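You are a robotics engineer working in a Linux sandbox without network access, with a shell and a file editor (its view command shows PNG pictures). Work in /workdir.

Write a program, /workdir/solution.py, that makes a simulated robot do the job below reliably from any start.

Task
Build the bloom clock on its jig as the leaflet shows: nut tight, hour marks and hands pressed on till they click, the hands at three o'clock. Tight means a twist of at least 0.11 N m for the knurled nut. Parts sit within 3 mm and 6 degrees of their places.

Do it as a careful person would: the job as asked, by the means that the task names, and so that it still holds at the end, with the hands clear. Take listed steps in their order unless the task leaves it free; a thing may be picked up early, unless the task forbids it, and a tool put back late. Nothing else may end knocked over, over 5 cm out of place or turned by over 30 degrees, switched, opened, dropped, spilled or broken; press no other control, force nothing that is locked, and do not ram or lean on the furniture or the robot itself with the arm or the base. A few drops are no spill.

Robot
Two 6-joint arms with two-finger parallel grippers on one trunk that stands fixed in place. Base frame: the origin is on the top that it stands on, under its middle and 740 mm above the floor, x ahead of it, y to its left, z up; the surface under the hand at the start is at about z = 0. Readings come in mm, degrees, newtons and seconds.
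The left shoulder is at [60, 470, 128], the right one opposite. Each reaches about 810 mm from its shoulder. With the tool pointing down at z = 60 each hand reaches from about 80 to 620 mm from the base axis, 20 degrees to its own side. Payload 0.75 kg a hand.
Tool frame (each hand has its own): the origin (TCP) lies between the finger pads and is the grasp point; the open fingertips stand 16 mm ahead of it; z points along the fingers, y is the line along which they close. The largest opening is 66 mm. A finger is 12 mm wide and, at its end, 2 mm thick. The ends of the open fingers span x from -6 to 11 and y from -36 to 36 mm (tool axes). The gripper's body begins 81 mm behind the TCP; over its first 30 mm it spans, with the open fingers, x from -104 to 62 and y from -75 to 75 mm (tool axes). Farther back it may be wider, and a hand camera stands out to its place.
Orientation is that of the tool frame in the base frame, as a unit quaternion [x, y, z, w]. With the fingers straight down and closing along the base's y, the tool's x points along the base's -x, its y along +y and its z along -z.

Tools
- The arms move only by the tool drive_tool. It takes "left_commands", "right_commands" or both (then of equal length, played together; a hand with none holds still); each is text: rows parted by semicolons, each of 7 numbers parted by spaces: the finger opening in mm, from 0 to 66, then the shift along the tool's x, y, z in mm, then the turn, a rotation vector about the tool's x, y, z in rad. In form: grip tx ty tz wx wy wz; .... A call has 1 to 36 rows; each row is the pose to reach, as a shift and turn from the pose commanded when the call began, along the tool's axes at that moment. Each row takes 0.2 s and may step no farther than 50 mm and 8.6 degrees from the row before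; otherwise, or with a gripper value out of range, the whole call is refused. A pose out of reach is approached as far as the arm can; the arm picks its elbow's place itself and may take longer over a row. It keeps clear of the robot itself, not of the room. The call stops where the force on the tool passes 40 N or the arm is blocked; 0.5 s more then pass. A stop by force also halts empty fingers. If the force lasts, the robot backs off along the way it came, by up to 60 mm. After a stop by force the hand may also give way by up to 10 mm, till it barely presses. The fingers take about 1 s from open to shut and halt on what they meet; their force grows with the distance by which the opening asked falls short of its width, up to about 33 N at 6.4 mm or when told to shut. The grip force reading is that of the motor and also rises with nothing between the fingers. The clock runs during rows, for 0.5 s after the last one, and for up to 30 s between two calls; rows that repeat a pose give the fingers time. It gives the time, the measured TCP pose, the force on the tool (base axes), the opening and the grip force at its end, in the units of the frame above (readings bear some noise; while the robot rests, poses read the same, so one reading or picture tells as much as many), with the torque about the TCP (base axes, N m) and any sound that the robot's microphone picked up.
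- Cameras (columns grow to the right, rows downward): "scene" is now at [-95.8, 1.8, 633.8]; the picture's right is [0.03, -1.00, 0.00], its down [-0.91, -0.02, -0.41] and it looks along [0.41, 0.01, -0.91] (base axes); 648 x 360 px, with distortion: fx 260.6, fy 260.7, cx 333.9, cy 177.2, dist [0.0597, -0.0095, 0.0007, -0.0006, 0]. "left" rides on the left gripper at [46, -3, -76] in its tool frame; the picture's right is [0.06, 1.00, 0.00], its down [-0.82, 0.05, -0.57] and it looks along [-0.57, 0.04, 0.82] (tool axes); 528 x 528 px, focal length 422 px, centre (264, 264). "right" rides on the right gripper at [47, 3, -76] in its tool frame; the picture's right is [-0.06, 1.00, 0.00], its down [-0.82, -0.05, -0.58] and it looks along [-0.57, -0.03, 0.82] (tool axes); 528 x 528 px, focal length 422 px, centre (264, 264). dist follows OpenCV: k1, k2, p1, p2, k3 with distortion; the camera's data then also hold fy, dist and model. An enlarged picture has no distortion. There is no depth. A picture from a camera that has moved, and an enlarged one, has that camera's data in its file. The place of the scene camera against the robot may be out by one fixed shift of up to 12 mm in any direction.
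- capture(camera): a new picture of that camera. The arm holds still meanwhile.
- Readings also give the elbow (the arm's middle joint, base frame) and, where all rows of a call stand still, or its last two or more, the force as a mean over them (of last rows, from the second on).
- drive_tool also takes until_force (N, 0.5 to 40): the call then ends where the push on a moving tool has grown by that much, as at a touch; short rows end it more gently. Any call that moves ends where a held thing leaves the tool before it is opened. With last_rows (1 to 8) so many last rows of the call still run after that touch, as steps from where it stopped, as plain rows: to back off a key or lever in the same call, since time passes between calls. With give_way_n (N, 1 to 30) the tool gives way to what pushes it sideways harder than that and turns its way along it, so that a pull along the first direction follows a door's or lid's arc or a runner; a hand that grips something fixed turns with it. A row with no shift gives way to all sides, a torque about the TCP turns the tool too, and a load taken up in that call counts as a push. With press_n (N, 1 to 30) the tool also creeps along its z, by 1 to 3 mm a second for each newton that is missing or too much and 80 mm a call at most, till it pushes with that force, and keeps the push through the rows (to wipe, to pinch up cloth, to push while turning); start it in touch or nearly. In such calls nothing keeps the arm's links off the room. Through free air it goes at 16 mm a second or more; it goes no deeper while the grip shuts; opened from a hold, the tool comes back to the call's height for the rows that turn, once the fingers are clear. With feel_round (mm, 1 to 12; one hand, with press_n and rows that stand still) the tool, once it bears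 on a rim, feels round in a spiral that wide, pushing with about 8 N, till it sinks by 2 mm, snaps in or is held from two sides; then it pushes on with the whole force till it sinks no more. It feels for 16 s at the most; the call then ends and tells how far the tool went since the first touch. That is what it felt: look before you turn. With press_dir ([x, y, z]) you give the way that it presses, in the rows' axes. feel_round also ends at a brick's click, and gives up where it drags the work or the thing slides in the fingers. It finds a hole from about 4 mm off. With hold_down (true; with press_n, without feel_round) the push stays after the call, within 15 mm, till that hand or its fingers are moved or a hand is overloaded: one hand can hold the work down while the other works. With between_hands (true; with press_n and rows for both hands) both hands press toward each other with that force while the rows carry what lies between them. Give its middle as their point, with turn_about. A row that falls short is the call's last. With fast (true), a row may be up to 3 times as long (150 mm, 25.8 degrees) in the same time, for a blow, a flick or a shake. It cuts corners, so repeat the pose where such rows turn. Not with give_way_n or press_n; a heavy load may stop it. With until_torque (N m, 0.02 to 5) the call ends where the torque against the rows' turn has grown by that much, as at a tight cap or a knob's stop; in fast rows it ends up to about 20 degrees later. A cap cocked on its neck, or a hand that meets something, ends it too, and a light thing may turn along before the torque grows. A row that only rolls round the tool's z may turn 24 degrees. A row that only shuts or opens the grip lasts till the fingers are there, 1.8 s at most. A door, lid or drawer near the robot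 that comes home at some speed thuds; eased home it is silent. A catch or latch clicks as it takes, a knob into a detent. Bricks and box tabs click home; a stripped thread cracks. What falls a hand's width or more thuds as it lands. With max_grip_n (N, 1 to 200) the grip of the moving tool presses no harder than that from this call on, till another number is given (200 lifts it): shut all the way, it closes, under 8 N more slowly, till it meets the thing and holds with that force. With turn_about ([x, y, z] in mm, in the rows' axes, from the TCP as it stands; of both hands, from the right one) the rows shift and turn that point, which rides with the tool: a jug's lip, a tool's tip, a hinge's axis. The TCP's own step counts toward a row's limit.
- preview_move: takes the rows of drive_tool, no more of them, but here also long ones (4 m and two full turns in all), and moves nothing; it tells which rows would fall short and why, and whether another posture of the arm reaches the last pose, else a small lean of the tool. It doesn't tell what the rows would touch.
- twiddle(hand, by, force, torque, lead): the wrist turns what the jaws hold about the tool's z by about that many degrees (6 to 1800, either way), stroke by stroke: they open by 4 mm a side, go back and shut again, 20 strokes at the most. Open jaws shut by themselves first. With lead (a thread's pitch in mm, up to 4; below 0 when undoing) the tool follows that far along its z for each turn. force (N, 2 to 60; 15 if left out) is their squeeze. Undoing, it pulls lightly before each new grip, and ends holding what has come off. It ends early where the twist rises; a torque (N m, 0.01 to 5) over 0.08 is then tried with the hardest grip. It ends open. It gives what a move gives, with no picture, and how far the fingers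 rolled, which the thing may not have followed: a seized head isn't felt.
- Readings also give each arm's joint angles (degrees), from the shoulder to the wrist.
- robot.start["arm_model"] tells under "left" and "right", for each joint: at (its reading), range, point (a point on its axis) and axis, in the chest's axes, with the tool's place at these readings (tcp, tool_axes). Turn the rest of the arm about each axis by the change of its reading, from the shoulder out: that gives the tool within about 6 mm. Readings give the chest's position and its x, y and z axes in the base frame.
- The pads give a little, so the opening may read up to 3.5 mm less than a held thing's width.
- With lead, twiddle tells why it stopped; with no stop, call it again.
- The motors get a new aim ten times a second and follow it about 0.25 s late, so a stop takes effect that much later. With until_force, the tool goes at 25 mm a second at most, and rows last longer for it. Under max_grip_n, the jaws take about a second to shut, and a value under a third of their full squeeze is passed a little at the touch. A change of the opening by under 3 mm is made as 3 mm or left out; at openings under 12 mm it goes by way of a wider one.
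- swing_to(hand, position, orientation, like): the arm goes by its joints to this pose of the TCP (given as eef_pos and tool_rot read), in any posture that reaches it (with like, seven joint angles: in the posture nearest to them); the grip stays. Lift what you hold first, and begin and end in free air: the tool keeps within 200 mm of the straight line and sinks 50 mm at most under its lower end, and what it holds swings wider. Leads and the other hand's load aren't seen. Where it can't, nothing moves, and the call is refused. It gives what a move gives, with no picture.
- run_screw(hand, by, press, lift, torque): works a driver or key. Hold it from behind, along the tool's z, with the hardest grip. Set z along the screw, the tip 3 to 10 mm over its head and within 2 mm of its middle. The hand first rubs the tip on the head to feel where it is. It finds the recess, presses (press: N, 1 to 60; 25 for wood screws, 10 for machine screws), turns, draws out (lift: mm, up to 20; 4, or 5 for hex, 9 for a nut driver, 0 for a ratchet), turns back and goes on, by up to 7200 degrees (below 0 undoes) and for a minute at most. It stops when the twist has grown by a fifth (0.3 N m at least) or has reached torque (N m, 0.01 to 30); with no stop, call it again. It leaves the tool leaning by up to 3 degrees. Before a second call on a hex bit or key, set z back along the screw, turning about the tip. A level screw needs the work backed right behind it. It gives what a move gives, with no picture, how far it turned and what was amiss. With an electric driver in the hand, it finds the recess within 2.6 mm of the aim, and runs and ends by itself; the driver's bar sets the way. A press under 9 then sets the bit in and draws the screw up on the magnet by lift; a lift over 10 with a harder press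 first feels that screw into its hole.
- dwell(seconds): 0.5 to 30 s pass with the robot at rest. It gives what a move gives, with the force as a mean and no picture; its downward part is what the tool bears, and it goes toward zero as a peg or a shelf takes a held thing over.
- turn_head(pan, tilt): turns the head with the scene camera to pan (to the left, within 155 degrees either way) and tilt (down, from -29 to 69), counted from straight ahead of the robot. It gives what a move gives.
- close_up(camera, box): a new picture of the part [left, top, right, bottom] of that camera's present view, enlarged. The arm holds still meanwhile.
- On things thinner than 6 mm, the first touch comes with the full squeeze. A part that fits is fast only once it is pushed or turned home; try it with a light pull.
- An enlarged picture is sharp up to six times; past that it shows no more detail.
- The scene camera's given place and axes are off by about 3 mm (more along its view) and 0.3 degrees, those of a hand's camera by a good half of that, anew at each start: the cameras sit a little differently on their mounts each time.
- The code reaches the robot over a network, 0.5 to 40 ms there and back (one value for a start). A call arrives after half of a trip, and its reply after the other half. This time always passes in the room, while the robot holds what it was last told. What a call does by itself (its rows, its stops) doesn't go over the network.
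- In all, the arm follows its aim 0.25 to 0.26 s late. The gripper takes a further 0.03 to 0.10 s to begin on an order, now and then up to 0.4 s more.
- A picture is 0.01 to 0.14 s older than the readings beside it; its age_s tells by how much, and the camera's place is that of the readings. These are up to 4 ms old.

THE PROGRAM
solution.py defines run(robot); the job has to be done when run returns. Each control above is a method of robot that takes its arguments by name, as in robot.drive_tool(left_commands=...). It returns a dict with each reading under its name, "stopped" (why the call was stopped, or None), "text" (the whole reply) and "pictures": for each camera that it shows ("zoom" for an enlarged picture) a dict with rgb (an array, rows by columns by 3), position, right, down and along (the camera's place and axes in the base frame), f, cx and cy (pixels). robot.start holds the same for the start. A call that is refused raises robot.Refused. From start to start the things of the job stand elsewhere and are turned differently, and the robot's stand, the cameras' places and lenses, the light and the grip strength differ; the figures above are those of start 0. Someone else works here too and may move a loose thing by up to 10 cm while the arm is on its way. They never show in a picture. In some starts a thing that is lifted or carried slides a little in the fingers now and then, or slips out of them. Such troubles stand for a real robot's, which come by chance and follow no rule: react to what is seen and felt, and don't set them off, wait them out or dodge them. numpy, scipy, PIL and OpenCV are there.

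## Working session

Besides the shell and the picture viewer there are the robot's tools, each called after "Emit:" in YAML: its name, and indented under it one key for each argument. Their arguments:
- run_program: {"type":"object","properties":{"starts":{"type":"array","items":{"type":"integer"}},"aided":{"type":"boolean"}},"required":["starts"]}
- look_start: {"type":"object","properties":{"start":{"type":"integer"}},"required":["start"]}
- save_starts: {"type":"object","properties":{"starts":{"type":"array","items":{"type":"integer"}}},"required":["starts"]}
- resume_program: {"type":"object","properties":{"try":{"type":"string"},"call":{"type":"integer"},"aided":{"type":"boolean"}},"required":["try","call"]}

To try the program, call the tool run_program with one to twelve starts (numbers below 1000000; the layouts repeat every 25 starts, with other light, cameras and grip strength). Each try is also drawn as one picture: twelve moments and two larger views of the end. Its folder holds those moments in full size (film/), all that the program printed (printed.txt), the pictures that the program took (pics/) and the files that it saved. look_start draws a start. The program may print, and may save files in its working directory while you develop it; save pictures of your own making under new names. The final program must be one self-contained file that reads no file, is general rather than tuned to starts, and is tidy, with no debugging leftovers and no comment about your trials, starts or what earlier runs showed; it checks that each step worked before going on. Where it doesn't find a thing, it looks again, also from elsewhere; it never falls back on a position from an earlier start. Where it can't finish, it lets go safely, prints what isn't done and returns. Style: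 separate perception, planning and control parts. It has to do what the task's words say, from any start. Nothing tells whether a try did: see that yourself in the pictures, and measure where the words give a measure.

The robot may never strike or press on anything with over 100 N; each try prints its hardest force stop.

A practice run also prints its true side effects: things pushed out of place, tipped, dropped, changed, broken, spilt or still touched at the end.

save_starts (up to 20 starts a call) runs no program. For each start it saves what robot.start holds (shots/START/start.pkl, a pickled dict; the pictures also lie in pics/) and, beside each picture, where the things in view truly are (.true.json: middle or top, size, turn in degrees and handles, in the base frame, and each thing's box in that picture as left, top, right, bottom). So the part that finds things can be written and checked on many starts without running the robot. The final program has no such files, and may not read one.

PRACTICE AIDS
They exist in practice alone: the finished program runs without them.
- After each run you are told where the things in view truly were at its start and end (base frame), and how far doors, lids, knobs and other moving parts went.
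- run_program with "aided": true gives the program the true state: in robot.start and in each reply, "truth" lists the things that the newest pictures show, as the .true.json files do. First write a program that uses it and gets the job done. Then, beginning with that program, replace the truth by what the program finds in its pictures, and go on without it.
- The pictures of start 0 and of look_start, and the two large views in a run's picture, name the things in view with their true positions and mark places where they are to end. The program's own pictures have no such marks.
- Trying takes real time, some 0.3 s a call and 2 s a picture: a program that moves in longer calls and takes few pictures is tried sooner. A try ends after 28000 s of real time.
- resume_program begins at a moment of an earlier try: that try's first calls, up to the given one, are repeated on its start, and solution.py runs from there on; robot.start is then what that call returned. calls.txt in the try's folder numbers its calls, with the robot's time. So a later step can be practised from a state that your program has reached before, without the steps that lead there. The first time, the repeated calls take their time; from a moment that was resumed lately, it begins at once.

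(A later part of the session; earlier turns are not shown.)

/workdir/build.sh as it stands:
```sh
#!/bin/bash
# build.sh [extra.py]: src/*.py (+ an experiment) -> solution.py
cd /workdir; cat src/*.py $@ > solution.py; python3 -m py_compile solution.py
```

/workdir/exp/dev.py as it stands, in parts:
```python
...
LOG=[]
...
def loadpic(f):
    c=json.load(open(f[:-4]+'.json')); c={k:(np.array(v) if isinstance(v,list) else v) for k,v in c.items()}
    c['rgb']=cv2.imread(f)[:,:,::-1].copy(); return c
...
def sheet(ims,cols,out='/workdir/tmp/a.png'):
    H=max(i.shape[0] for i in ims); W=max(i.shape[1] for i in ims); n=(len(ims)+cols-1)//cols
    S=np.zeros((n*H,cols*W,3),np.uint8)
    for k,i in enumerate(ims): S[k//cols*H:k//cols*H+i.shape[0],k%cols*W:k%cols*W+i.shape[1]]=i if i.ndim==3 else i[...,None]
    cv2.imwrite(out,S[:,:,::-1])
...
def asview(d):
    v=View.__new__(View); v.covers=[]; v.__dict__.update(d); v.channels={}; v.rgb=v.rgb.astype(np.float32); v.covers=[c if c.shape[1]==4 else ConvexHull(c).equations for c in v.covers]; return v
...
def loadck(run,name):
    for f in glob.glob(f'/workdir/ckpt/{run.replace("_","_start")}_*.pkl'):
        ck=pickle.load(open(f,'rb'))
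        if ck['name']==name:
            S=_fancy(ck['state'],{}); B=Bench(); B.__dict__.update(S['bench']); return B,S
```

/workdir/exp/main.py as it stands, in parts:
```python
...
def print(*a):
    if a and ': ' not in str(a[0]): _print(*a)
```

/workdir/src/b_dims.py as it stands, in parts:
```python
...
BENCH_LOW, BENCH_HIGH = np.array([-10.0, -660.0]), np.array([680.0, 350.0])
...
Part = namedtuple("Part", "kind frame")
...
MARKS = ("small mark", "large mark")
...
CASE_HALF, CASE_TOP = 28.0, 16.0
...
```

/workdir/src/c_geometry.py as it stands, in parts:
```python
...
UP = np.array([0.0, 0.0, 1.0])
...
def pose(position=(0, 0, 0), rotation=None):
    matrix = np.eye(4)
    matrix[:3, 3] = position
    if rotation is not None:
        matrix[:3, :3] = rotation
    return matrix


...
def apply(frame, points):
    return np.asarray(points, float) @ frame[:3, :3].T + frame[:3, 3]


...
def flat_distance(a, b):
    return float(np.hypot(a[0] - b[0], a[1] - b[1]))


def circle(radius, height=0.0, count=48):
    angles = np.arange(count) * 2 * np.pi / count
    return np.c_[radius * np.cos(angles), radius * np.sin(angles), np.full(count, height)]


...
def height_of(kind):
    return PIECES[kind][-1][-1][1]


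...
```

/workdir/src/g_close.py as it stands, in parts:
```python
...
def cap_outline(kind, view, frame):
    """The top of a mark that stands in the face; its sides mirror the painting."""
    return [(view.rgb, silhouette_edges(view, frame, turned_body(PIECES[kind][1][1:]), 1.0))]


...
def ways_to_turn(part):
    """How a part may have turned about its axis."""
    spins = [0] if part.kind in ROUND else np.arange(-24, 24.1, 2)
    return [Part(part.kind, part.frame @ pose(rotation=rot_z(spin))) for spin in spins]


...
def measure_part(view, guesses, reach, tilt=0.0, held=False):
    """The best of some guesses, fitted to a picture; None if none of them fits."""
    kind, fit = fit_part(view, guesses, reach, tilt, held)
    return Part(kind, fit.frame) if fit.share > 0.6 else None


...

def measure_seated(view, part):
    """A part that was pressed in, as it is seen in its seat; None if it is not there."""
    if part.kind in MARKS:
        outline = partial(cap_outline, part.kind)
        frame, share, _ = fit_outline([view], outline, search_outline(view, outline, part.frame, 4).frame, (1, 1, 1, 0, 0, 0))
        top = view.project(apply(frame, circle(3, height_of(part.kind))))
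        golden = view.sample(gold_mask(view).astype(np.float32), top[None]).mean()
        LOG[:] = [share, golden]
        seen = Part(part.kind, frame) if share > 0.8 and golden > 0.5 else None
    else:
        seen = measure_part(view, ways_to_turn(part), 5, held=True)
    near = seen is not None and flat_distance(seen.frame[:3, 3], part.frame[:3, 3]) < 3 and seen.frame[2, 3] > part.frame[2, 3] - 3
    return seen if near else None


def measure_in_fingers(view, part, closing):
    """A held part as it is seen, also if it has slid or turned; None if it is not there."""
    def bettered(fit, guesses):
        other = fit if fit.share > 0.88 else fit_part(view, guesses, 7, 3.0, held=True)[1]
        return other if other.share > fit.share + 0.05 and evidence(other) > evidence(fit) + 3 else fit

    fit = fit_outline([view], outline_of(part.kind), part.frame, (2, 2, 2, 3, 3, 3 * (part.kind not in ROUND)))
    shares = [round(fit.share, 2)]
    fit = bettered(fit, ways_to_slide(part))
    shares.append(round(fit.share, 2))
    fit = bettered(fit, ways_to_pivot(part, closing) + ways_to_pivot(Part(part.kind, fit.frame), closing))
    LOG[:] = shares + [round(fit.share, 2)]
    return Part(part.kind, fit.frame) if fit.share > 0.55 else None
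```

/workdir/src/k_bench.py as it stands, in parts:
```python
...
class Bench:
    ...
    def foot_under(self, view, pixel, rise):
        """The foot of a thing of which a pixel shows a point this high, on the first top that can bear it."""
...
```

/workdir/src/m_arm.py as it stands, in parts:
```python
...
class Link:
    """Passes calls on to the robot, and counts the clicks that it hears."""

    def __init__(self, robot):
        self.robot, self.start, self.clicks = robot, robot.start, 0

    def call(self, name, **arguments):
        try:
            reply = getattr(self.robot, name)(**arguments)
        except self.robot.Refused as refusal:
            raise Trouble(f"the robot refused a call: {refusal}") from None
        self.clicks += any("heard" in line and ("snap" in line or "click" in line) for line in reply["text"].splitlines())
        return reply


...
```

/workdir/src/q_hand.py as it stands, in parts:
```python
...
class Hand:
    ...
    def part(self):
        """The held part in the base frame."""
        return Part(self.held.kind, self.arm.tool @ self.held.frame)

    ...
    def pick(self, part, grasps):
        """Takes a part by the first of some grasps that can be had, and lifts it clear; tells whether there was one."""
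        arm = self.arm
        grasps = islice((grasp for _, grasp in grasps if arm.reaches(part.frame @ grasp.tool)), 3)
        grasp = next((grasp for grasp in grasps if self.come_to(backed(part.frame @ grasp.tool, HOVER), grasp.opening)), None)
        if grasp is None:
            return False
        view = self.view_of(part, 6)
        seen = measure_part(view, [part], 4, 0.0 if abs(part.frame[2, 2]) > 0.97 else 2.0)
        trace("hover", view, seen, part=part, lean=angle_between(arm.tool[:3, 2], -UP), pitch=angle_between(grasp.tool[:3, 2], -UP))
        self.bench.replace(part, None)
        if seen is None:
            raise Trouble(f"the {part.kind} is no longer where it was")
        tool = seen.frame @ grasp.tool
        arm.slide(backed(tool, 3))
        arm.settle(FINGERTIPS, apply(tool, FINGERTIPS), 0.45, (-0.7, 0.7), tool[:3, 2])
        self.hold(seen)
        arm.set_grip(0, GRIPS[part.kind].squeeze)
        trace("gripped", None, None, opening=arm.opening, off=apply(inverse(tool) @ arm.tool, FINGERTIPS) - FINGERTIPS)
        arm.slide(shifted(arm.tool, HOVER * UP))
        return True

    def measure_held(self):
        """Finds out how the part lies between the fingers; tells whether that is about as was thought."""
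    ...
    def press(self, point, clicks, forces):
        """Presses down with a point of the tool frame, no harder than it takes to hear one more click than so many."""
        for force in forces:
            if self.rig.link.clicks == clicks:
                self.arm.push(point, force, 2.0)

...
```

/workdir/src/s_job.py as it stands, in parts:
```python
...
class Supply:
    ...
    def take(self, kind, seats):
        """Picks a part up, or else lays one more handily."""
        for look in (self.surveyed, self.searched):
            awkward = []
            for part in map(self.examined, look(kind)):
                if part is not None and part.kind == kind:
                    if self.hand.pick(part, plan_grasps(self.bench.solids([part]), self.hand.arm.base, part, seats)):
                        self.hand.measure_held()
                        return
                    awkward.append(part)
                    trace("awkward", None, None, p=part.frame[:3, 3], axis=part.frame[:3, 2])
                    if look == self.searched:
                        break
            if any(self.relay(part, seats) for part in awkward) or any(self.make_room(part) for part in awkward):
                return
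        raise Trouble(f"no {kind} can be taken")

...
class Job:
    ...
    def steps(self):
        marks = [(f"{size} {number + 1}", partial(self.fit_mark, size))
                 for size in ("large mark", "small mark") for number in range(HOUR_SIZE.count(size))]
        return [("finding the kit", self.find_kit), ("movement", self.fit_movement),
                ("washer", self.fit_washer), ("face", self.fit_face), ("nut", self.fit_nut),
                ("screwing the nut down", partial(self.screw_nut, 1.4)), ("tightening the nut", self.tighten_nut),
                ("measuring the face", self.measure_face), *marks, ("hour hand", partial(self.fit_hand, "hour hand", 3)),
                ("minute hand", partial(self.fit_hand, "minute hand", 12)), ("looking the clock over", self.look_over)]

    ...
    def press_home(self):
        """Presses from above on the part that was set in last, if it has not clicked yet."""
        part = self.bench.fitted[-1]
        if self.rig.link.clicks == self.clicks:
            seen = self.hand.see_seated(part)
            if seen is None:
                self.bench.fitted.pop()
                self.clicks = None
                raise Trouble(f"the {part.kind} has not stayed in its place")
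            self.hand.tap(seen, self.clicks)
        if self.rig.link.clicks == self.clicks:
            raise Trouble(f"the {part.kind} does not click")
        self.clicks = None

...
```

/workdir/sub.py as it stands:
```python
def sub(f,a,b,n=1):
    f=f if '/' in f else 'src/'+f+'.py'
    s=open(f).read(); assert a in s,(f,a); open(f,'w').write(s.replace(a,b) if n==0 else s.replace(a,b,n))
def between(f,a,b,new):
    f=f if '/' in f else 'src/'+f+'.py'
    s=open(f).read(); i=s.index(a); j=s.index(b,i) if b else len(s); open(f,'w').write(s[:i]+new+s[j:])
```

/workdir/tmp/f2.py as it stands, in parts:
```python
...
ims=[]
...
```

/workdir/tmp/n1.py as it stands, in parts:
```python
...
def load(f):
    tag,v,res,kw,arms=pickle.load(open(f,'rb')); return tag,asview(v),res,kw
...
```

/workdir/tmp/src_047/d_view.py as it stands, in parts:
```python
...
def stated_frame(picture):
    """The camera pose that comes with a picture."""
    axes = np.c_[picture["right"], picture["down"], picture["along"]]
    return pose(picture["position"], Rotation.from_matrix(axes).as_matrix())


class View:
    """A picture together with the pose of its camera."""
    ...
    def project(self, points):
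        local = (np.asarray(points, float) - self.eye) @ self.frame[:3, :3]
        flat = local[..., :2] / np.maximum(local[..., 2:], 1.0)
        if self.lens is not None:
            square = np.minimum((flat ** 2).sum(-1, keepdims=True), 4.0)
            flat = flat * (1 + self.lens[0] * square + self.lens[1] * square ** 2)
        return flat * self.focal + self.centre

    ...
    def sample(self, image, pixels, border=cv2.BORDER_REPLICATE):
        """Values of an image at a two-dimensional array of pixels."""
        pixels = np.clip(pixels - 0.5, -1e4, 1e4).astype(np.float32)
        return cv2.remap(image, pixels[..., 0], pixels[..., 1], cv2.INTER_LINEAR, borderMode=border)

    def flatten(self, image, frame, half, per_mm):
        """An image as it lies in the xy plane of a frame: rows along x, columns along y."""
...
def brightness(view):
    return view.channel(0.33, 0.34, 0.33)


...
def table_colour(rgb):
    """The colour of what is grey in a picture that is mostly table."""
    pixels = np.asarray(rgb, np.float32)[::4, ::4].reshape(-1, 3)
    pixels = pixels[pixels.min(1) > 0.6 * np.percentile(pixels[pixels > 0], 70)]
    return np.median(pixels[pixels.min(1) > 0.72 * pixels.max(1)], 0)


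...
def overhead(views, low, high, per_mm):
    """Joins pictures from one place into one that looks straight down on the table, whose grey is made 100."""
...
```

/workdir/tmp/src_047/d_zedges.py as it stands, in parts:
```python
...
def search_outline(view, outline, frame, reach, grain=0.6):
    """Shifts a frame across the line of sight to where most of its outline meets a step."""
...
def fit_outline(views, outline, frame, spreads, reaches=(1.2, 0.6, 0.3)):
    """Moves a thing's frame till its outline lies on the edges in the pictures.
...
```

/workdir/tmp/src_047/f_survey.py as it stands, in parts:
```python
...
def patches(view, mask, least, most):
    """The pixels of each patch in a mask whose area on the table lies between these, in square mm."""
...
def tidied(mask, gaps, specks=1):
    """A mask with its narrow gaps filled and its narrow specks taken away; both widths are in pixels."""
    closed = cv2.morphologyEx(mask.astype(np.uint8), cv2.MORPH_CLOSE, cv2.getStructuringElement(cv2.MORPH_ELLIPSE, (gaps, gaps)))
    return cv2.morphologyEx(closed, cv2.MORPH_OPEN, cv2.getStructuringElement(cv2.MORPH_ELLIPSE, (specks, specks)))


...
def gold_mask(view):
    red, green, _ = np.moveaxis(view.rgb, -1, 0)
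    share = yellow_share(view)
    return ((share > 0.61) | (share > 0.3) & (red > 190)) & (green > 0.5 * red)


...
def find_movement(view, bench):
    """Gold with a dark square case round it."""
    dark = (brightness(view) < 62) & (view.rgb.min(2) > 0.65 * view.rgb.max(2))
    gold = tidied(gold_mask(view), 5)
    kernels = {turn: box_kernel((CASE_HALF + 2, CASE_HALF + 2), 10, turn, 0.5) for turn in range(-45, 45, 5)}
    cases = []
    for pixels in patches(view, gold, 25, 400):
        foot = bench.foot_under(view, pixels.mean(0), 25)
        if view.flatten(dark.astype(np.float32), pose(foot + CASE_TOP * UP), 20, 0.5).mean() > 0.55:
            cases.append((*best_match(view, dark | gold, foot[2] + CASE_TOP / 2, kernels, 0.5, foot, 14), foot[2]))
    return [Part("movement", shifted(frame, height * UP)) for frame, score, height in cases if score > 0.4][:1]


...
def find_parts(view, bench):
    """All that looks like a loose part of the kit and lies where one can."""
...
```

```bash
cd /workdir; cat > tmp/ed.py <<'E'
from sub import *
sub('m_arm','''"""Passes calls on to the robot, and counts the clicks that it hears."""''','''"""Passes calls on to the robot, and counts the clicks that it hears; the pop of a part that comes out undoes one."""''')
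sub('m_arm','''        self.clicks += any("heard" in line and ("snap" in line or "click" in line) for line in reply["text"].splitlines())
''','''        sounds = " ".join(line for line in reply["text"].splitlines() if "heard" in line)
        self.clicks += sounds.count("snap") + sounds.count("click") - sounds.count("pop")
''')
sub('q_hand','''            if self.rig.link.clicks == clicks:
                self.arm.push''','''            if self.rig.link.clicks <= clicks:
                self.arm.push''')
sub('s_job','''        if self.rig.link.clicks == self.clicks:
            seen''','''        if self.rig.link.clicks <= self.clicks:
            seen''')
sub('s_job','''        if self.rig.link.clicks == self.clicks:
            raise''','''        if self.rig.link.clicks <= self.clicks:
            raise''')
sub('s_job','''            if self.rig.link.clicks == clicks:
                hand.measure_held()''','''            if self.rig.link.clicks <= clicks:
                hand.measure_held()''')
sub('s_job','''if it has not clicked yet."""''','''if it has not clicked yet or has come out again."""''')
between('g_close','def measure_seated','def measure_in_fingers','''def measure_cap(view, mark):
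    """An upright mark, as it is seen by its top alone; None if it is not there."""
    outline = partial(cap_outline, mark.kind)
    frame, share, _ = fit_outline([view], outline, search_outline(view, outline, mark.frame, 4).frame, (1, 1, 1, 0, 0, 0))
    top = view.project(apply(frame, circle(3, height_of(mark.kind))))
    golden = view.sample(gold_mask(view).astype(np.float32), top[None]).mean()
    LOG[:] = [share, golden]
    return Part(mark.kind, frame) if share > 0.8 and golden > 0.5 else None


def measure_again(view, part):
    """A loose part that has been examined, as it is seen from where the hand is about to take it; None if it is not there."""
    seen = measure_part(view, [part], 4, 0.0 if abs(part.frame[2, 2]) > 0.97 else 2.0)
    return measure_cap(view, part) if seen is None and part.kind in MARKS and part.frame[2, 2] > 0.97 else seen


def measure_seated(view, part):
    """A part that was pressed in, as it is seen in its seat; None if it is not there."""
    seen = measure_cap(view, part) if part.kind in MARKS else measure_part(view, ways_to_turn(part), 5, held=True)
    near = seen is not None and flat_distance(seen.frame[:3, 3], part.frame[:3, 3]) < 3 and seen.frame[2, 3] > part.frame[2, 3] - 3
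    return seen if near else None


''')
sub('g_close','''"""The top of a mark that stands in the face; its sides mirror the painting."""''','''"""The top of an upright mark; its sides may mirror what it stands on."""''')
sub('q_hand','''seen = measure_part(view, [part], 4, 0.0 if abs(part.frame[2, 2]) > 0.97 else 2.0)''','''seen = measure_again(view, part)''')
E
python3 tmp/ed.py; grep -n "def between" -A12 tmp/sub.py; cat tmp/n1.py | head -30; cat tmp/show.py; cat exp/trace.py exp/main.py; grep -n checkpoint runs/047_start50/trace.txt | tail -12
```

```text
exec(open('/workdir/exp/dev.py').read())
import re
def load(f):
    tag,v,res,kw,arms=pickle.load(open(f,'rb')); return tag,asview(v),res,kw
def heights(v,part,reach=0.3):
    out=[]
    for im,e in outline_of(part.kind)(v,part.frame):
        e,px,n=edges_in_sight(v,part.frame,e)
        if len(e): out.append(sharpest_steps(v,im,px,n,max(reach*v.scale(part.frame[:3,3]),3))[1])
    return out
def noise(v,im,span):
    r=np.random.default_rng(0); px=r.uniform(20,len(v.rgb)-20,(200,2)); return np.percentile(sharpest_steps(v,im,px,circle(1,0,200)[:,:2],span)[1],[25,50,75])
for d in sorted(glob.glob('/workdir/runs/04[34]*')):
    for l in open(d+'/trace.txt'):
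        m=re.match(r'\s*(\d+) t=\d+ (hover|examine|left) nut',l)
        if m:
            tag,v,res,kw=load(f'{d}/v{int(m[1]):03d}.pkl'); p=Part(*res); h=heights(v,p)[0]
            print(d[-10:],m[1],m[2],re.search(r'\[\(([\d.]+)',l)[1],'outer',np.percentile(h[32:],[10,50,90]),'noise',noise(v,v.rgb,max(.3*v.scale(p.frame[:3,3]),3)),round(v.scale(p.frame[:3,3])))
exec(open('/workdir/exp/dev.py').read())
# show.py cols size run:ids ...
cols,size=int(sys.argv[1]),int(sys.argv[2]); ims=[]
for a in sys.argv[3:]:
    r,ids=a.split(':'); r=glob.glob(f'/workdir/runs/{r.replace("_","_start")}*' if '*' in r else f'/workdir/runs/{r.replace("_","_start")}')[0]
    fs=sorted(glob.glob(r+'/v*.pkl')) if ids=='all' else [f'{r}/v{int(i):03d}.pkl' for i in ids.split(',')]
    for f in fs:
        tag,v,res,kw,arms=pickle.load(open(f,'rb')); v=asview(v)
        p=Part(*res) if isinstance(res,tuple) else Part(*kw['part']) if 'part' in kw else None
        im=drawn(v,p); im=cv2.resize(im,(size,size*im.shape[0]//im.shape[1]),interpolation=cv2.INTER_AREA); cv2.putText(im,f'{f[-7:-4]} {tag}'+('' if isinstance(res,tuple) else ' ?'),(5,20),0,.6,(255,255,0),2); ims.append(im)
sheet(ims,cols)


import pickle,time,os,glob
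np.set_printoptions(precision=2, suppress=True, linewidth=200)
_T=[]; _R=[None]; LOG=[]
def small(v):
    d=dict(v.__dict__); d['rgb']=np.clip(d['rgb'],0,255).astype(np.uint8); d['channels']={}; return d
def now():
    return max(a.reply['time'] for a in _R[0].arms.values()) if _R[0] else 0
def trace(tag,view,result,**kw):
    n=len(_T); _T.append(tag); txt=f'{n:3d} t={now():.0f} {tag}'
    kw={k:(tuple(v) if isinstance(v,Part) else v) for k,v in kw.items()}
    if isinstance(result,Part):
        txt+=f' {result.kind} {result.frame[:3,3]} tilt {angle_between(result.frame[:3,2],UP):.1f} {LOG}'
        if 'part' in kw: d=inverse(kw['part'][1])@result.frame; txt+=f' d={result.frame[:3,3]-kw["part"][1][:3,3]} {turn_vector(d[:3,:3])}'
    elif view is not None and 'part' in kw: txt+=f' NONE {kw["part"][0]} {kw["part"][1][:3,3]} {LOG}'
    txt+=''.join(f' {k}={np.round(np.array(v,float),2) if not isinstance(v,str) else v}' for k,v in kw.items() if k!='part' and np.size(v)<13)
    open('trace.txt','a').write(txt.replace('np.float64','')+'\n')
    if view is not None:
        pickle.dump((tag,small(view),tuple(result) if isinstance(result,Part) else result,kw,{s:(a.tool,a.opening) for s,a in _R[0].arms.items()}),open(f'v{n:03d}.pkl','wb'))
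_drive=drive_together
def drive_together(aims,**o):
    try: _drive(aims,**o)
    finally:
        for self,rows in aims.items():
            r=self.reply; extra=[l for l in r['text'].split('\n') if not l.startswith(('left','right','time','chest','head')) or 'out of reach' in l]
            P_,A_=joint_axes(self.stated_base,self.read); F_=np.array(r[self.side+'_wrist_force']); tau=-((np.cross(self.stated[:3,3]-P_,F_)/1000+r[self.side+'_ft_torque'])*A_).sum(1)
            open('tau.txt','a').write(' '.join(f'{x:.3f}' for x in (r['time'],self.side=='right',*tau,*(self.aim-self.aim_for(self.joints)),*self.joints))+'\n')
            open('drive.txt','a').write(f"{r['time']:.1f} {self.side[0]} n={len(rows)} {self.tool[:3,3]} q={self.joints.round(1)} F={np.array(r[self.side+'_wrist_force'])} op={self.opening} gf={r[self.side+'_grasp_force']} {r['stopped'] or ''} {extra or ''}\n")
_settle=Arm.settle
def _slog(self,point,target,within,*a,**k):
    t=self.reply['time']; ok=False
    try: _settle(self,point,target,within,*a,**k); ok=True
    finally: trace('settle',None,None,ok=ok,secs=self.reply['time']-t,miss=target-apply(self.tool,point))
Arm.settle=_slog
class _Proxy:
    def __init__(s,robot): s._r=robot; s.start=robot.start; s.Refused=robot.Refused; s.calls=0; s.last_time=0; s.timed_call=0
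    def __getattr__(s,name):
        f=getattr(s._r,name)
        def call(*a,**k):
            s.calls+=1; r=f(*a,**k)
            if 'time' in r: s.last_time=r['time']; s.timed_call=s.calls
            return r
        return call
def _plain(x):
    if isinstance(x,tuple) and hasattr(x,'_fields'): return ('@'+type(x).__name__,[_plain(v) for v in x],id(x))
    if isinstance(x,list): return [_plain(v) for v in x]
    if isinstance(x,dict): return {k:_plain(v) for k,v in x.items()}
    return x
def _fancy(x,memo):
    if isinstance(x,tuple) and x and isinstance(x[0],str) and x[0][:1]=='@':
        if x[2] not in memo: memo[x[2]]=globals()[x[0][1:]](*[_fancy(v,memo) for v in x[1]])
        return memo[x[2]]
    if isinstance(x,list): return [_fancy(v,memo) for v in x]
    if isinstance(x,dict): return {k:_fancy(v,memo) for k,v in x.items()}
    return x
def _holders(rig): return dict(cal=rig.calibration,bench=rig.bench,cams=rig.cameras,rig=rig,**rig.arms,**getattr(rig,'extra',{}))
def checkpoint(name):
    rig=_R[0]; rob=rig.link.robot; ok=(np.ndarray,list,dict,tuple,float,int,str,bool,type(None))
    r=rob.dwell(seconds=0.5)
    state={k:{n:_plain(v) for n,v in o.__dict__.items() if isinstance(v,ok) and n not in('arms','extra')} for k,o in _holders(rig).items()}
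    run=os.path.basename(os.getcwd())
    pickle.dump(dict(name=name,start=dict(rob.start),calls=rob.calls,time=r['time'],n=len(_T),state=state),open(f'/workdir/ckpt/{run}_{rob.calls}_{r["time"]:.1f}.pkl','wb'))
    open('trace.txt','a').write(f'== checkpoint {name} call {rob.calls} t={r["time"]:.1f}\n')
def begin(robot,make=None):
    rob=_Proxy(robot); t=robot.start['time']; ck=None
    if t>1:
        s=os.getcwd().split('_')[-1]; s=[p for p in os.path.basename(os.getcwd()).split('_') if p.startswith('start')][0]
        fs=sorted(glob.glob(f'/workdir/ckpt/*_{s}_*.pkl'),key=lambda f:abs(float(f[:-4].split('_')[-1])-t))
        ck=pickle.load(open(fs[0],'rb')); rob.start=ck['start']; rob.calls=ck['calls']; _T.extend([0]*ck['n']); print('resumed',fs[0],t)
    rig=(make or Rig)(rob); _R[0]=rig
    if ck:
        memo={}
        for k,o in _holders(rig).items(): o.__dict__.update(_fancy(ck['state'].get(k,{}),memo))
        for a in rig.arms.values(): a.take(robot.start)
    return rig,ck and ck['name']

def run(robot):
    import traceback
    try: job(robot)
    except Exception: open('trace.txt','a').write(traceback.format_exc()); print('EXC')
def make(robot):
    J=Job(robot); J.rig.extra=dict(hand=J.hand,lefthand=J.supply.hands[1],pair=J.pair,job=J); return J.rig
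def why(t):
    import traceback
    return str(t) if isinstance(t,Trouble) else 'Error '+traceback.format_exc()
def job(robot):
    rig,stage=begin(robot,make); J=rig.extra['job']; steps=J.steps(); names=[n for n,_ in steps]
    at=0 if stage is None else names.index(stage)+1
    for name,step in steps[at:]:
        if name in SKIP: continue
        if not carried_out(J,name,step):
            print('FAILED at',name); trace('FAILED',None,None)
            if not GO_ON: return
        if name==STOP: break
    rig.make_way(); print('done')
SKIP=[]; STOP=None; GO_ON=False
_print=print
def print(*a):
    if a and ': ' not in str(a[0]): _print(*a)
137:== checkpoint large mark 4 call 561 t=736.7
151:== checkpoint small mark 1 call 605 t=780.9
164:== checkpoint small mark 2 call 644 t=816.6
178:== checkpoint small mark 3 call 686 t=857.6
193:== checkpoint small mark 4 call 732 t=904.4
206:== checkpoint small mark 5 call 776 t=944.2
220:== checkpoint small mark 6 call 821 t=991.7
233:== checkpoint small mark 7 call 864 t=1036.3
255:== checkpoint small mark 8 call 938 t=1139.5
272:== checkpoint hour hand call 983 t=1189.7
287:== checkpoint minute hand call 1030 t=1229.5
302:== checkpoint looking the clock over call 1033 t=1235.6grep: tmp/sub.py: No such file or directory
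```

```bash
cd /workdir; find . -name "sub.py" | head; grep -n "measure_again\|measure_cap\|count(\"pop" src/*; cat > tmp/c1.py <<'E'
exec(open('/workdir/exp/dev.py').read())
for i in (190,194,198):
    tag,v,res,kw,arms=pickle.load(open(f'/workdir/runs/047_start52/v{i}.pkl','rb')); v=asview(v); p=Part(*kw['part'])
    s=measure_again(v,p); print(i,LOG,None if s is None else s.frame[:3,3]-p.frame[:3,3]); s=measure_cap(v,p); print('  cap',LOG,s and s.frame[:3,3]-p.frame[:3,3])
E
python3 tmp/c1.py; ls runs/047_start80/pics | head -40; cat src/n_cameras.py; cat src/p_rig.py
```

```text
./sub.py
src/g_close.py:269:def measure_cap(view, mark):
src/g_close.py:279:def measure_again(view, part):
src/g_close.py:282:    return measure_cap(view, part) if seen is None and part.kind in MARKS and part.frame[2, 2] > 0.97 else seen
src/g_close.py:287:    seen = measure_cap(view, part) if part.kind in MARKS else measure_part(view, ways_to_turn(part), 5, held=True)
src/m_arm.py:19:        self.clicks += sounds.count("snap") + sounds.count("click") - sounds.count("pop")
src/q_hand.py:71:        seen = measure_again(view, part)
190 [1.0, np.float32(1.0)] [-0.11  0.18  0.19]
  cap [1.0, np.float32(1.0)] [-0.11  0.18  0.19]
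194 [1.0, np.float32(1.0)] [-0.11 -0.01  0.26]
  cap [1.0, np.float32(1.0)] [-0.11 -0.01  0.26]
198 [(0.94, 'sm', 0)] [ 0.12 -0.1   0.  ]
  cap [1.0, np.float32(1.0)] [ 0.08 -0.15  0.33]
000_left.json
000_left.png
000_right.json
000_right.png
000_scene.json
000_scene.png
003_zoom.json
003_zoom.png
004_zoom.json
004_zoom.png
006_zoom.json
006_zoom.png
007_zoom.json
007_zoom.png
010_scene.json
010_scene.png
011_zoom.json
011_zoom.png
012_scene.json
012_scene.png
013_zoom.json
013_zoom.png
014_zoom.json
014_zoom.png
015_zoom.json
015_zoom.png
016_zoom.json
016_zoom.png
017_zoom.json
017_zoom.png
018_zoom.json
018_zoom.png
019_zoom.json
019_zoom.png
020_zoom.json
020_zoom.png
021_zoom.json
021_zoom.png
022_zoom.json
022_zoom.png


# ======================================================================================
# Control: the cameras
# ======================================================================================

class Cameras:
    """Takes pictures, takes the colour cast out of them and gives them their true camera poses."""

    def __init__(self, link, arms, calibration):
        self.link, self.arms, self.calibration = link, arms, calibration
        self.last = dict(link.start["pictures"])
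        self.casts = {name: table_colour(picture["rgb"]) for name, picture in self.last.items()}

    def view_of(self, name, picture):
        if name == "scene":
            view = View(picture, stated_frame(picture) @ self.calibration.mounts[name])
        else:
            arm = self.arms[name]
            view = View(picture, arm.tool @ self.calibration.mounts[name])
            for corners in finger_covers(arm.opening):
                view.cover(apply(arm.tool, corners))
        view.rgb *= self.casts[name].mean() / self.casts[name]
        return view

    def whole(self, name):
        self.last[name] = self.link.call("capture", camera=name)["pictures"][name]
        return self.present(name)

    def present(self, name):
        """How a camera stands now, with its last whole picture."""
        return self.view_of(name, self.last[name])

    def enlarged(self, name, corner, size):
        box = [int(round(value)) for value in (*corner, *(corner + size))]
        return self.view_of(name, self.link.call("close_up", camera=name, box=box)["pictures"]["zoom"])

    def close(self, name, point, radius):
        """An enlarged picture of a ball round a point."""
        present = self.present(name)
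        size = present.size * np.clip(2 * radius * present.scale(point) / present.size[1], 1 / 6, 1)
        return self.enlarged(name, np.clip(present.project(point) - size / 2, 0, present.size - size), size)

    def survey(self):
        """The whole bench from the scene camera, pieced together from enlarged pictures."""
        whole = self.whole("scene")
        places = box_skin((*BENCH_LOW, 0), (*BENCH_HIGH, 0), 20)
        pixels = np.clip(whole.project(places), 1, whole.size - 1)
        size = whole.size * max(0.52 * whole.focal[0] / whole.size[0], 1 / 6)
        tiles = []
        for cell in np.unique((pixels - pixels.min(0)) // (size - 8), axis=0):
            tile = self.enlarged("scene", np.clip(pixels.min(0) + cell * (size - 8) - 4, 0, whole.size - size), size)
            grid = np.stack(np.meshgrid(*(np.arange(4.0, length - 4, 4) for length in tile.size)), -1)
            same = whole.sample(whole.rgb, whole.project(tile.eye + 500 * tile.ray(grid)))
            tile.rgb *= np.median(same / np.maximum(tile.sample(tile.rgb, grid), 1))
            tiles.append(tile)
        return overhead(tiles, BENCH_LOW, BENCH_HIGH, 1.5)


# ======================================================================================
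# Control: arms and cameras together
# ======================================================================================

class Rig:
    """The robot with what it knows of itself and of the bench."""

    def __init__(self, robot):
        self.link = Link(robot)
        self.arms = {side: Arm(self.link, side) for side in SHOULDER}
        self.calibration = Calibration({side: arm.stated[:3, :3].T @ stated_frame(robot.start["pictures"][side])[:3, :3]
                                        for side, arm in self.arms.items()})
        self.cameras = Cameras(self.link, self.arms, self.calibration)
        self.bench = Bench()

    def travel(self, arm, goal, held=None, keep=25.0):
        """Takes an arm to a posture, round all that is known to stand on the bench."""
        if goal is None:
            raise Trouble("a pose is out of reach")
        way = plan_way(self.bench.solids(), arm.base, arm.joints, goal, max(arm.opening, arm.grip), held, keep)
        if way:
            arm.follow(way)

    def park(self, arm):
        if np.abs(arm.joints - park_posture(arm.base)).max() > 8:
            self.travel(arm, park_posture(arm.base))

    def make_way(self, arm=None):
        """Parks each arm but this one."""
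        for other in self.arms.values():
            if other is not arm:
                self.park(other)

    def set_up(self):
        """Finds out where the fixed things stand and how the arms and cameras truly sit."""
        self.calibration.forget()
        self.adopt_calibration()
        for arm in self.arms.values():
            arm.rest()
            self.park(arm)
            self.sight_fingertips(arm)
        self.link.call("turn_head", pan=-17, tilt=56)
        self.calibrate_scene()
        self.survey_fixtures()
        for arm in self.arms.values():
            self.calibrate(arm, 8)
        if flat_distance(self.locate_face()[1][:3, 3], self.bench.face[:3, 3]) > 2:
            raise Trouble("the face has been moved")
        self.survey_fixtures()

    def survey_fixtures(self):
        view, bench = self.cameras.survey(), self.bench
        bench.jig = find_jig(view)
        bench.leaflet = None if bench.jig is None else find_leaflet(view, bench.jig)
        if bench.leaflet is None:
            raise Trouble("the jig or the leaflet is not to be seen")
        bench.board = find_board(view, bench.jig)
        bench.loose = find_parts(view, bench)

    def survey(self):
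        """Looks over the bench anew; parts that were seen closely, or that are hidden now, are kept in mind."""
        self.make_way()
        view, bench = self.cameras.survey(), self.bench
        board = find_board(view, bench.jig)
        bench.board = bench.board if board is None else board
        bench.loose = merged(bench, find_parts(view, bench), view.eye)
        trace("survey", None, None, n=[sum(part.kind == kind for part in bench.loose) for kind in PIECES], board=board if board is None else [*board[:2, 3], heading(board[:3, 0])])

    def adopt_calibration(self):
        for side, arm in self.arms.items():
            arm.base, arm.offsets = self.calibration.bases[side], self.calibration.offsets[side]

    def calibrate_scene(self, levels=(FACE_THICKNESS, FACE_REST_TOP + FACE_THICKNESS)):
        """Shows the face to the scene camera; its painted side lies at one of these heights."""
        view, face = self.locate_face()
        self.calibration.add_face(face, min(levels, key=lambda level: abs(level - face[2, 3])))
        self.add_sighting("scene", view.stated, inverse(view.frame) @ face)

    def add_sighting(self, camera, stated, seen):
        self.calibration.add_sighting(camera, stated, seen)
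        self.calibration.solve()
        self.adopt_calibration()
        self.bench.note_face(self.calibration.faces[-1])

    def find_face(self):
        self.make_way()
        self.bench.note_face(self.locate_face()[1])

    def locate_face(self):
        """A picture of the scene camera, and the face's pose in it."""
        for height in (FACE_REST_TOP + FACE_THICKNESS, FACE_THICKNESS):
            middle = spot_face(self.cameras.whole("scene"), [280, 0, height], 300)
            if middle is not None:
                view, guess = self.cameras.close("scene", middle, 115), pose(middle)
                variants = face_variants(view, guess, np.arange(-45, 45, 1.5), scales=(0.97, 1, 1.03))
                face = fit_face(view, search_face(view, guess, 20, variants))
                face = face if face is None else face_upright(view, face)
                if face is not None:
                    return view, face
        raise Trouble("the face is not to be seen")

    def sight_fingertips(self, arm):
        views = [self.cameras.close(arm.side, apply(arm.tool, FINGERTIPS + [0, side * arm.opening / 2, 0]), 16) for side in (-1, 1)]
        for view in views:
            view.covers = []
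        outline = partial(finger_outline, arm.opening)
        tool, share, _ = fit_outline(views, outline, arm.tool, (3, 3, 3, 0, 0, 0), (4, 2.5, 1.2, 0.6, 0.3))
        if share > 0.7:
            self.calibration.add_fingertips(arm.side, apply(inverse(views[0].frame) @ tool, FINGERTIPS))

    def calibrate(self, arm, count):
        """Shows the face to a hand's camera from several postures, keeping well clear while little is known."""
        known = sum(sighting.camera == arm.side for sighting in self.calibration.sightings)
        for joints in plan_face_looks(self.bench.solids(), arm.base, self.bench.face, count, 65 if known < 3 else 35):
            with suppress(Trouble):
                self.travel(arm, joints, keep=50 if known < 3 else 30)
                known += self.sight_face(arm, known < 2)
        self.park(arm)
        if known < 4:
            raise Trouble(f"the {arm.side} hand's camera does not make out the face")

    def sight_face(self, arm, rough):
        guess = self.bench.face
        view = self.cameras.close(arm.side, guess[:3, 3], 150 if rough else 110)
        middle = spot_face(view, guess[:3, 3], 100)
        if middle is None:
            return False
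        turn = swing_onto(guess[:3, 3] - view.eye, middle - view.eye)
        guess = pose(view.eye + turn @ (guess[:3, 3] - view.eye), turn @ guess[:3, :3])
        variants = face_variants(view, guess, np.arange(-9, 9.1, 1.5), (-6, -3, 0, 3, 6), np.arange(0.88, 1.13, 0.03))
        face = fit_face(view, search_face(view, guess, 15, variants))
        if face is not None:
            self.add_sighting(arm.side, arm.read, inverse(view.frame) @ face)
        return face is not None
```

```bash
cd /workdir; ls runs/047_start80/pics | grep -v zoom | grep png | head -30; cat src/k_bench.py | sed -n 1,120p; grep -n "def overhead" -A28 src/d_view.py; sed -n 60,200p exp/dev.py
```

```text
000_left.png
000_right.png
000_scene.png
010_scene.png
012_scene.png
078_scene.png
080_scene.png
1024_scene.png
102_scene.png
1064_scene.png
1108_scene.png
1157_scene.png
127_right.png
129_right.png
131_right.png
135_right.png
137_right.png
139_right.png
142_right.png
146_right.png
148_right.png
152_left.png
154_left.png
158_left.png
162_right.png
165_right.png
167_right.png
169_scene.png
229_scene.png
283_scene.png


# ======================================================================================
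# Planning: what stands where, and how near an arm comes to it
# ======================================================================================

class Solid:
    """A convex obstacle: all that lies behind some planes and, given a radius, within that of its frame's z."""

    def __init__(self, frame, planes, radius=None, margin=0.0):
        self.back, self.planes, self.radius, self.margin = inverse(frame), np.array(planes, float), radius, margin

    @classmethod
    def box(cls, frame, low, high, margin=0.0):
        return cls(frame, np.c_[np.r_[-np.eye(3), np.eye(3)], np.r_[np.negative(low), high]], None, margin)

    @classmethod
    def drum(cls, frame, radius, bottom, top, margin=0.0):
        return cls(frame, [[0, 0, -1, -bottom], [0, 0, 1, top]], radius, margin)

    def distance(self, points):
        local = apply(self.back, points)
        beyond = local @ self.planes[:, :3].T - self.planes[:, 3]
        if self.radius is not None:
            beyond = np.c_[beyond, np.hypot(local[:, 0], local[:, 1]) - self.radius]
        return np.sqrt((np.maximum(beyond, 0) ** 2).sum(1)) + np.minimum(beyond.max(1), 0) - self.margin


def part_solids(part, margin=0.0):
    solids = [Solid.drum(part.frame, max(radius for radius, _ in piece), piece[0][1], piece[-1][1], margin)
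              for piece in PIECES[part.kind]]
    if part.kind == "movement":
        solids.append(Solid.box(part.frame, *CASE_BOX, margin))
    if part.kind in BLADE_LENGTH:
        solids.append(Solid.box(part.frame, (0, -5, 0), (BLADE_LENGTH[part.kind], 5, 1.5), margin))
    return solids


def box_skin(low, high, step):
    """Points on the surface of a box."""
    lines = [np.linspace(a, b, int((b - a) / step) + 2) for a, b in zip(low, high)]
    points = np.array(list(product(*lines)))
    return points[np.any((points == low) | (points == high), axis=1)]


@lru_cache(maxsize=None)
def hand_balls(opening):
    """Balls (x, y, z, radius) that stand for a hand; the radii also allow for errors in its turn."""
    balls = [np.c_[skin, np.full(len(skin), 5.0)] for skin in (box_skin(*box, 15) for box in HAND_BOXES)]
    for height in (0, 3, 6, 10, 15, 21, 28, 36, 44, 52, 61, 70, 80, 92):
        least, most, inner, outer = (np.interp(height, FINGER[:, 0], column) for column in FINGER.T[1:])
        section = np.unique(box_skin((least, inner, 0), (most, outer, 0), 5 + height / 8), axis=0)
        for side in (-1, 1):
            balls.append(np.c_[section[:, 0], side * (section[:, 1] + opening / 2),
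                               np.tile([FINGERTIP_Z - height, 0.05 * height], (len(section), 1))])
    return np.concatenate(balls)


def part_balls(part):
    """Balls that stand for a part that is carried."""
    points = [circle(radius, height, 8) for piece in PIECES[part.kind] for radius, height in piece]
    if part.kind == "movement":
        points.append(box_skin(*CASE_BOX, 9))
    if part.kind in BLADE_LENGTH:
        points.append(box_skin((0, -4, 0), (BLADE_LENGTH[part.kind], 4, 1), 6))
    points = apply(part.frame, np.concatenate(points))
    return np.c_[points, np.zeros(len(points))]


class Bench:
    """What is known of the table and the things on it."""

    def __init__(self):
        self.leaflet = self.jig = self.board = self.face = self.face_rest = None
        self.loose = []
        self.examined = []
        self.fitted = []

    def replace(self, old, new):
        """Puts a closer measure of a loose part, or nothing, in the place of an older one."""
        self.loose = [part for part in self.loose if part is not old and (new is None or not same_part(part, new))]
        if new is not None:
            self.loose.append(new)
            self.examined.append(new)

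    def note_face(self, face):
        """Where the face is seen on its stand, that tells the stand's place too."""
        self.face = face
        if abs(face[2, 3] - FACE_THICKNESS - FACE_REST_TOP) < 6:
            self.face_rest = pose(face[:3, 3] * [1, 1, 0])

    def is_examined(self, part):
        return any(part is other for other in self.examined)

    def on_board(self, point, inset=0.0):
        return self.board is not None and np.all(np.abs(apply(inverse(self.board), point)[:2]) < np.subtract(BOARD_HALF, inset))

    def on_face(self, point, inset=0.0):
        return self.face is not None and flat_distance(point, self.face[:3, 3]) < FACE_RADIUS - inset

    def on_jig(self, point, inset=0.0):
        return self.jig is not None and flat_distance(point, self.jig[:3, 3]) < JIG_RADIUS - inset

    def on_nest(self, point, inset=0.0):
        return self.jig is not None and np.all(np.abs(apply(inverse(self.jig), point)[:2]) < NEST_OUTER - inset)

    def foot_under(self, view, pixel, rise):
        """The foot of a thing of which a pixel shows a point this high, on the first top that can bear it."""
        tops = [(NEST_FLOOR + CASE_TOP * bool(self.fitted), self.on_nest), (BOARD_TOP, self.on_board), (JIG_TOP, self.on_jig)]
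        if self.face is not None:
            tops.insert(0, (self.face[2, 3], self.on_face))
        for height, bears in tops:
            if bears(view.on_plane(pixel, height + rise), 3):
                return view.on_plane(pixel, height + rise) - rise * UP
        return view.on_plane(pixel, rise) - rise * UP

    def may_lie_at(self, point):
        """Whether a loose part may lie here, in the open part of this work place."""
        return min(solid.distance(point[None] + 12 * UP)[0] + solid.margin for solid in self.room()) > 0

180:def overhead(views, low, high, per_mm):
181-    """Joins pictures from one place into one that looks straight down on the table, whose grey is made 100."""
182-    eye, size = views[0].eye, ((np.asarray(high) - low) * per_mm).astype(int)
183-    picture = {"position": eye, "right": [0, -1, 0], "down": [-1, 0, 0], "along": -UP, "f": per_mm * eye[2],
184-               "cx": (high[1] - eye[1]) * per_mm, "cy": (high[0] - eye[0]) * per_mm, "rgb": np.zeros((*size, 3))}
185-    joined = View(picture, stated_frame(picture))
186-
187-    def to_pixels(view):
188-        lens = [[view.focal[0], 0, view.centre[0] - 0.5], [0, view.focal[1], view.centre[1] - 0.5], [0, 0, 1]]
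189-        return lens @ view.frame[:3, :3].T
190-
191-    for view in views:
192-        warp, shape = to_pixels(joined) @ np.linalg.inv(to_pixels(view)), tuple(size[::-1].tolist())
193-        inside = cv2.warpPerspective(np.pad(np.ones(view.size[::-1] - 8, np.uint8), 4), warp, shape, flags=cv2.INTER_NEAREST)
194-        joined.rgb[inside > 0] = cv2.warpPerspective(view.rgb, warp, shape)[inside > 0]
195-    joined.rgb *= 100 / table_colour(joined.rgb)
196-    return joined
    if isinstance(x,dict): return {k:_fancy(v,memo) for k,v in x.items()}
    return x
def loadck(run,name):
    for f in glob.glob(f'/workdir/ckpt/{run.replace("_","_start")}_*.pkl'):
        ck=pickle.load(open(f,'rb'))
        if ck['name']==name:
            S=_fancy(ck['state'],{}); B=Bench(); B.__dict__.update(S['bench']); return B,S
```

```bash
cd /workdir; cat > tmp/c2.py <<'E'
exec(open('/workdir/exp/dev.py').read())
B,S=loadck('047_80','finding the kit'); ims=[]
for n in (127,129,135):
    p=loadpic(f'/workdir/runs/047_start80/pics/{n}_right.png'); v=View(p,stated_frame(p)); c=table_colour(p['rgb']); v.rgb*=c.mean()/c
    o=overhead([v],BENCH_LOW,BENCH_HIGH,1.5)
    print(n,[(q.kind,q.frame[:3,3].round()) for q in find_parts(o,B)])
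    dark = (brightness(o) < 62) & (o.rgb.min(2) > 0.65 * o.rgb.max(2)); gold = tidied(gold_mask(o), 5)
    for px in patches(o,gold,5,2000):
        foot=B.foot_under(o,px.mean(0),25); print('   ',foot.round(),round(len(px)/2.25),o.flatten(dark.astype(np.float32), pose(foot + CASE_TOP * UP), 20, 0.5).mean())
    ims.append(p['rgb'])
sheet(ims,3)
E
python3 tmp/c2.py
```

```text
127 [('small mark', array([ 160., -140.,    0.])), ('small mark', array([ 163., -311.,    0.])), ('small mark', array([ 238., -155.,    0.])), ('hour hand', array([  30., -282.,    0.])), ('nut', array([ 210., -332.,    0.]))]
    [286. -35.  12.] 13 0.0
    [ 234. -156.    0.] 104 0.07150056
    [ 162. -305.    0.] 119 0.027910532
    [ 159. -142.    0.] 104 0.022193462
    [ 117. -198.    0.] 13 0.9467203
129 [('large mark', array([ 384., -250.,    7.])), ('large mark', array([ 388., -186.,    0.])), ('small mark', array([ 436., -240.,    0.])), ('small mark', array([ 347., -321.,    7.])), ('small mark', array([ 348., -285.,    7.])), ('small mark', array([ 311., -320.,    7.])), ('small mark', array([ 314., -214.,    7.])), ('small mark', array([ 238., -150.,    0.])), ('nut', array([ 211., -327.,    0.]))]
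    [ 429. -237.    0.] 248 0.099112585
    [ 383. -186.    0.] 257 0.1680673
    [ 379. -246.   12.] 339 0.008011389
    [ 378. -212.   12.] 24 0.01730433
    [ 376. -276.   12.] 14 5.2113696e-06
    [ 345. -278.   12.] 172 0.0
    [ 345. -311.   12.] 186 0.0
    [ 346. -211.   12.] 11 0.0008274473
    [ 345. -244.   12.] 9 0.0
    [ 314. -212.   12.] 134 0.0
    [ 312. -311.   12.] 168 0.0
    [ 313. -243.   12.] 7 0.0
    [ 312. -275.   12.] 5 0.0
    [285. -47.  40.] 14 0.0
    [273.  -7.  12.] 9 0.0
    [ 242. -152.    0.] 109 0.016865866
    [ 172. -137.    0.] 7 0.39678398
135 [('small mark', array([ 348., -287.,    7.])), ('small mark', array([ 347., -322.,    7.])), ('small mark', array([ 314., -215.,    7.])), ('small mark', array([ 164., -306.,    0.])), ('small mark', array([ 313., -321.,    7.])), ('washer', array([ 346., -359.,   21.])), ('nut', array([ 212., -329.,    0.]))]
    [ 362. -325.   12.] 14 0.0
    [ 334. -292.   12.] 179 0.0
    [ 334. -325.   12.] 173 0.0
    [ 332. -261.   12.] 10 0.0
    [ 303. -225.   12.] 172 0.0
    [ 307. -323.    0.] 157 0.0
    [ 305. -255.    0.] 7 0.0
    [ 305. -289.    0.] 7 0.0
    [ 164. -309.    0.] 106 0.021929972
```

View /workdir/tmp/a.png

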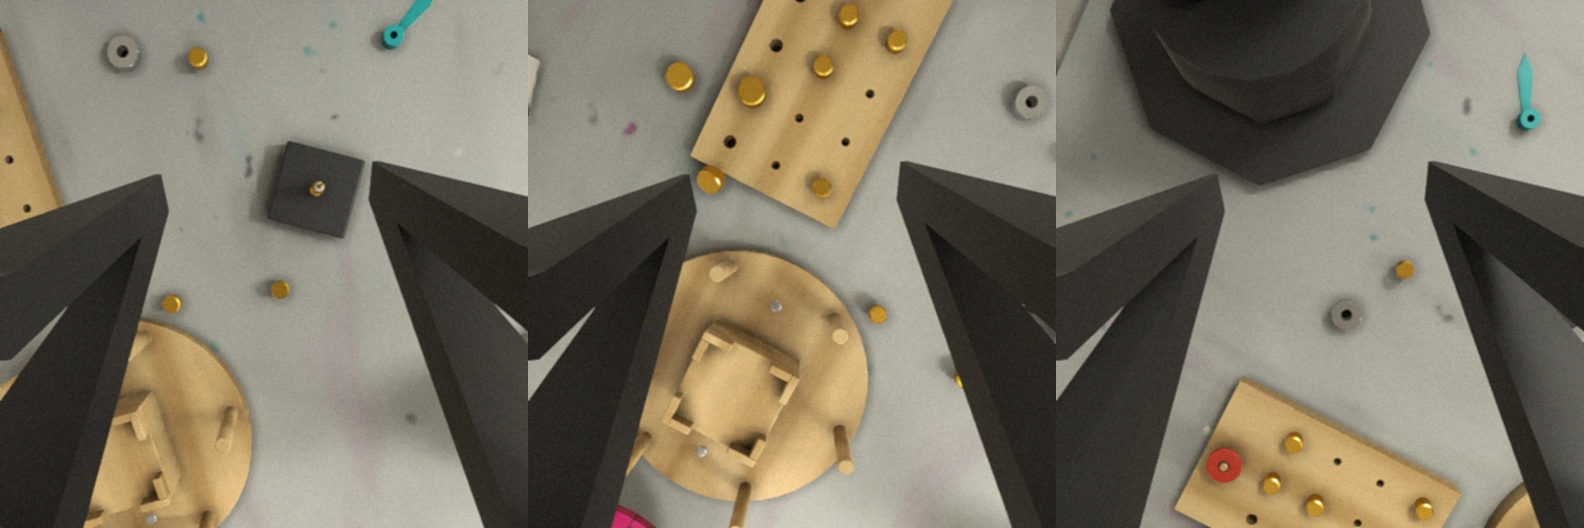

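```bash
cd /workdir; cat > tmp/ed.py <<'E'
from sub import *
sub('f_survey','patches(view, gold, 25, 400)','patches(view, gold, 8, 400)')
sub('s_job','for look in (self.surveyed, self.searched):','for look in (self.surveyed, self.surveyed, self.searched):')
E
python3 tmp/ed.py; python3 tmp/c2.py | grep "^1"; echo "STOP='small mark 6'" > tmp/stop.py; ./build.sh exp/trace.py exp/main.py tmp/stop.py
```

```text
127 [('movement', array([ 117., -200.,    0.])), ('small mark', array([ 160., -140.,    0.])), ('small mark', array([ 163., -311.,    0.])), ('small mark', array([ 238., -155.,    0.])), ('hour hand', array([  30., -282.,    0.])), ('nut', array([ 210., -332.,    0.]))]
129 [('large mark', array([ 384., -250.,    7.])), ('large mark', array([ 388., -186.,    0.])), ('small mark', array([ 436., -240.,    0.])), ('small mark', array([ 347., -321.,    7.])), ('small mark', array([ 348., -285.,    7.])), ('small mark', array([ 311., -320.,    7.])), ('small mark', array([ 314., -214.,    7.])), ('small mark', array([ 238., -150.,    0.])), ('nut', array([ 211., -327.,    0.]))]
135 [('small mark', array([ 348., -287.,    7.])), ('small mark', array([ 347., -322.,    7.])), ('small mark', array([ 314., -215.,    7.])), ('small mark', array([ 164., -306.,    0.])), ('small mark', array([ 313., -321.,    7.])), ('washer', array([ 346., -359.,   21.])), ('nut', array([ 212., -329.,    0.]))]
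```

Emit:
resume_program:
  try: "047_start50"
  call: 776

```text
start 50: the program ran to its end; ended at 997 s after 48 calls; force stops 0; side effects: none; picture: runs/048_start50/film.png
truly, at the start (base frame, mm): clock movement middle [197.0, -165.0, 25.0], turned 7.0 degrees; rubber washer middle [353.0, -357.0, 23.0], turned -90.0 degrees; painted clock face middle [250.0, 177.0, 48.0], turned -124.0 degrees; knurled nut middle [252.0, -284.0, 5.0], turned -14.0 degrees; large hour mark middle [427.0, -141.0, 7.0], turned -92.0 degrees; small hour mark middle [310.0, -161.0, 7.0], turned 172.0 degrees; small hour mark middle [233.0, -239.0, 7.0], turned -153.0 degrees; large hour mark middle [454.0, -228.0, 7.0], turned -1.0 degrees; small hour mark middle [317.0, -283.0, 14.0], turned -90.0 degrees; small hour mark middle [269.0, -338.0, 7.0], turned -66.0 degrees; large hour mark middle [494.0, -352.0, 7.0], turned 22.0 degrees; small hour mark middle [272.0, -184.0, 7.0], turned 124.0 degrees; small hour mark middle [353.0, -247.0, 14.0], turned -90.0 degrees; large hour mark middle [389.0, -319.0, 14.0], turned -90.0 degrees; small hour mark middle [353.0, -283.0, 14.0], turned -90.0 degrees; small hour mark middle [466.0, -282.0, 7.0], turned -144.0 degrees
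truly, at the end (base frame, mm): painted clock face middle [309.0, -60.0, 62.0], turned -91.0 degrees; knurled nut middle [308.0, -60.0, 69.0], turned -7.0 degrees; large hour mark middle [309.0, 14.0, 67.0], turned -107.0 degrees; small hour mark middle [310.0, -161.0, 7.0], turned 172.0 degrees; small hour mark middle [272.0, 5.0, 67.0], turned 157.0 degrees; large hour mark middle [383.0, -61.0, 67.0], turned 29.0 degrees; small hour mark middle [345.0, -124.0, 67.0], turned -61.0 degrees; small hour mark middle [245.0, -22.0, 67.0], turned -38.0 degrees; large hour mark middle [235.0, -59.0, 67.0], turned 112.0 degrees; small hour mark middle [272.0, -184.0, 7.0], turned 124.0 degrees; small hour mark middle [244.0, -96.0, 67.0], turned -76.0 degrees; large hour mark middle [308.0, -134.0, 67.0], turned -60.0 degrees; small hour mark middle [271.0, -123.0, 67.0], turned -60.0 degrees; small hour mark middle [372.0, -97.0, 67.0], turned -146.0 degrees; hour hand middle [148.0, -296.0, 4.0], turned 35.0 degrees; minute hand middle [218.0, -434.0, 4.0], turned -146.0 degrees
resumed /workdir/ckpt/047_start50_776_944.2.pkl 944.2
done
```

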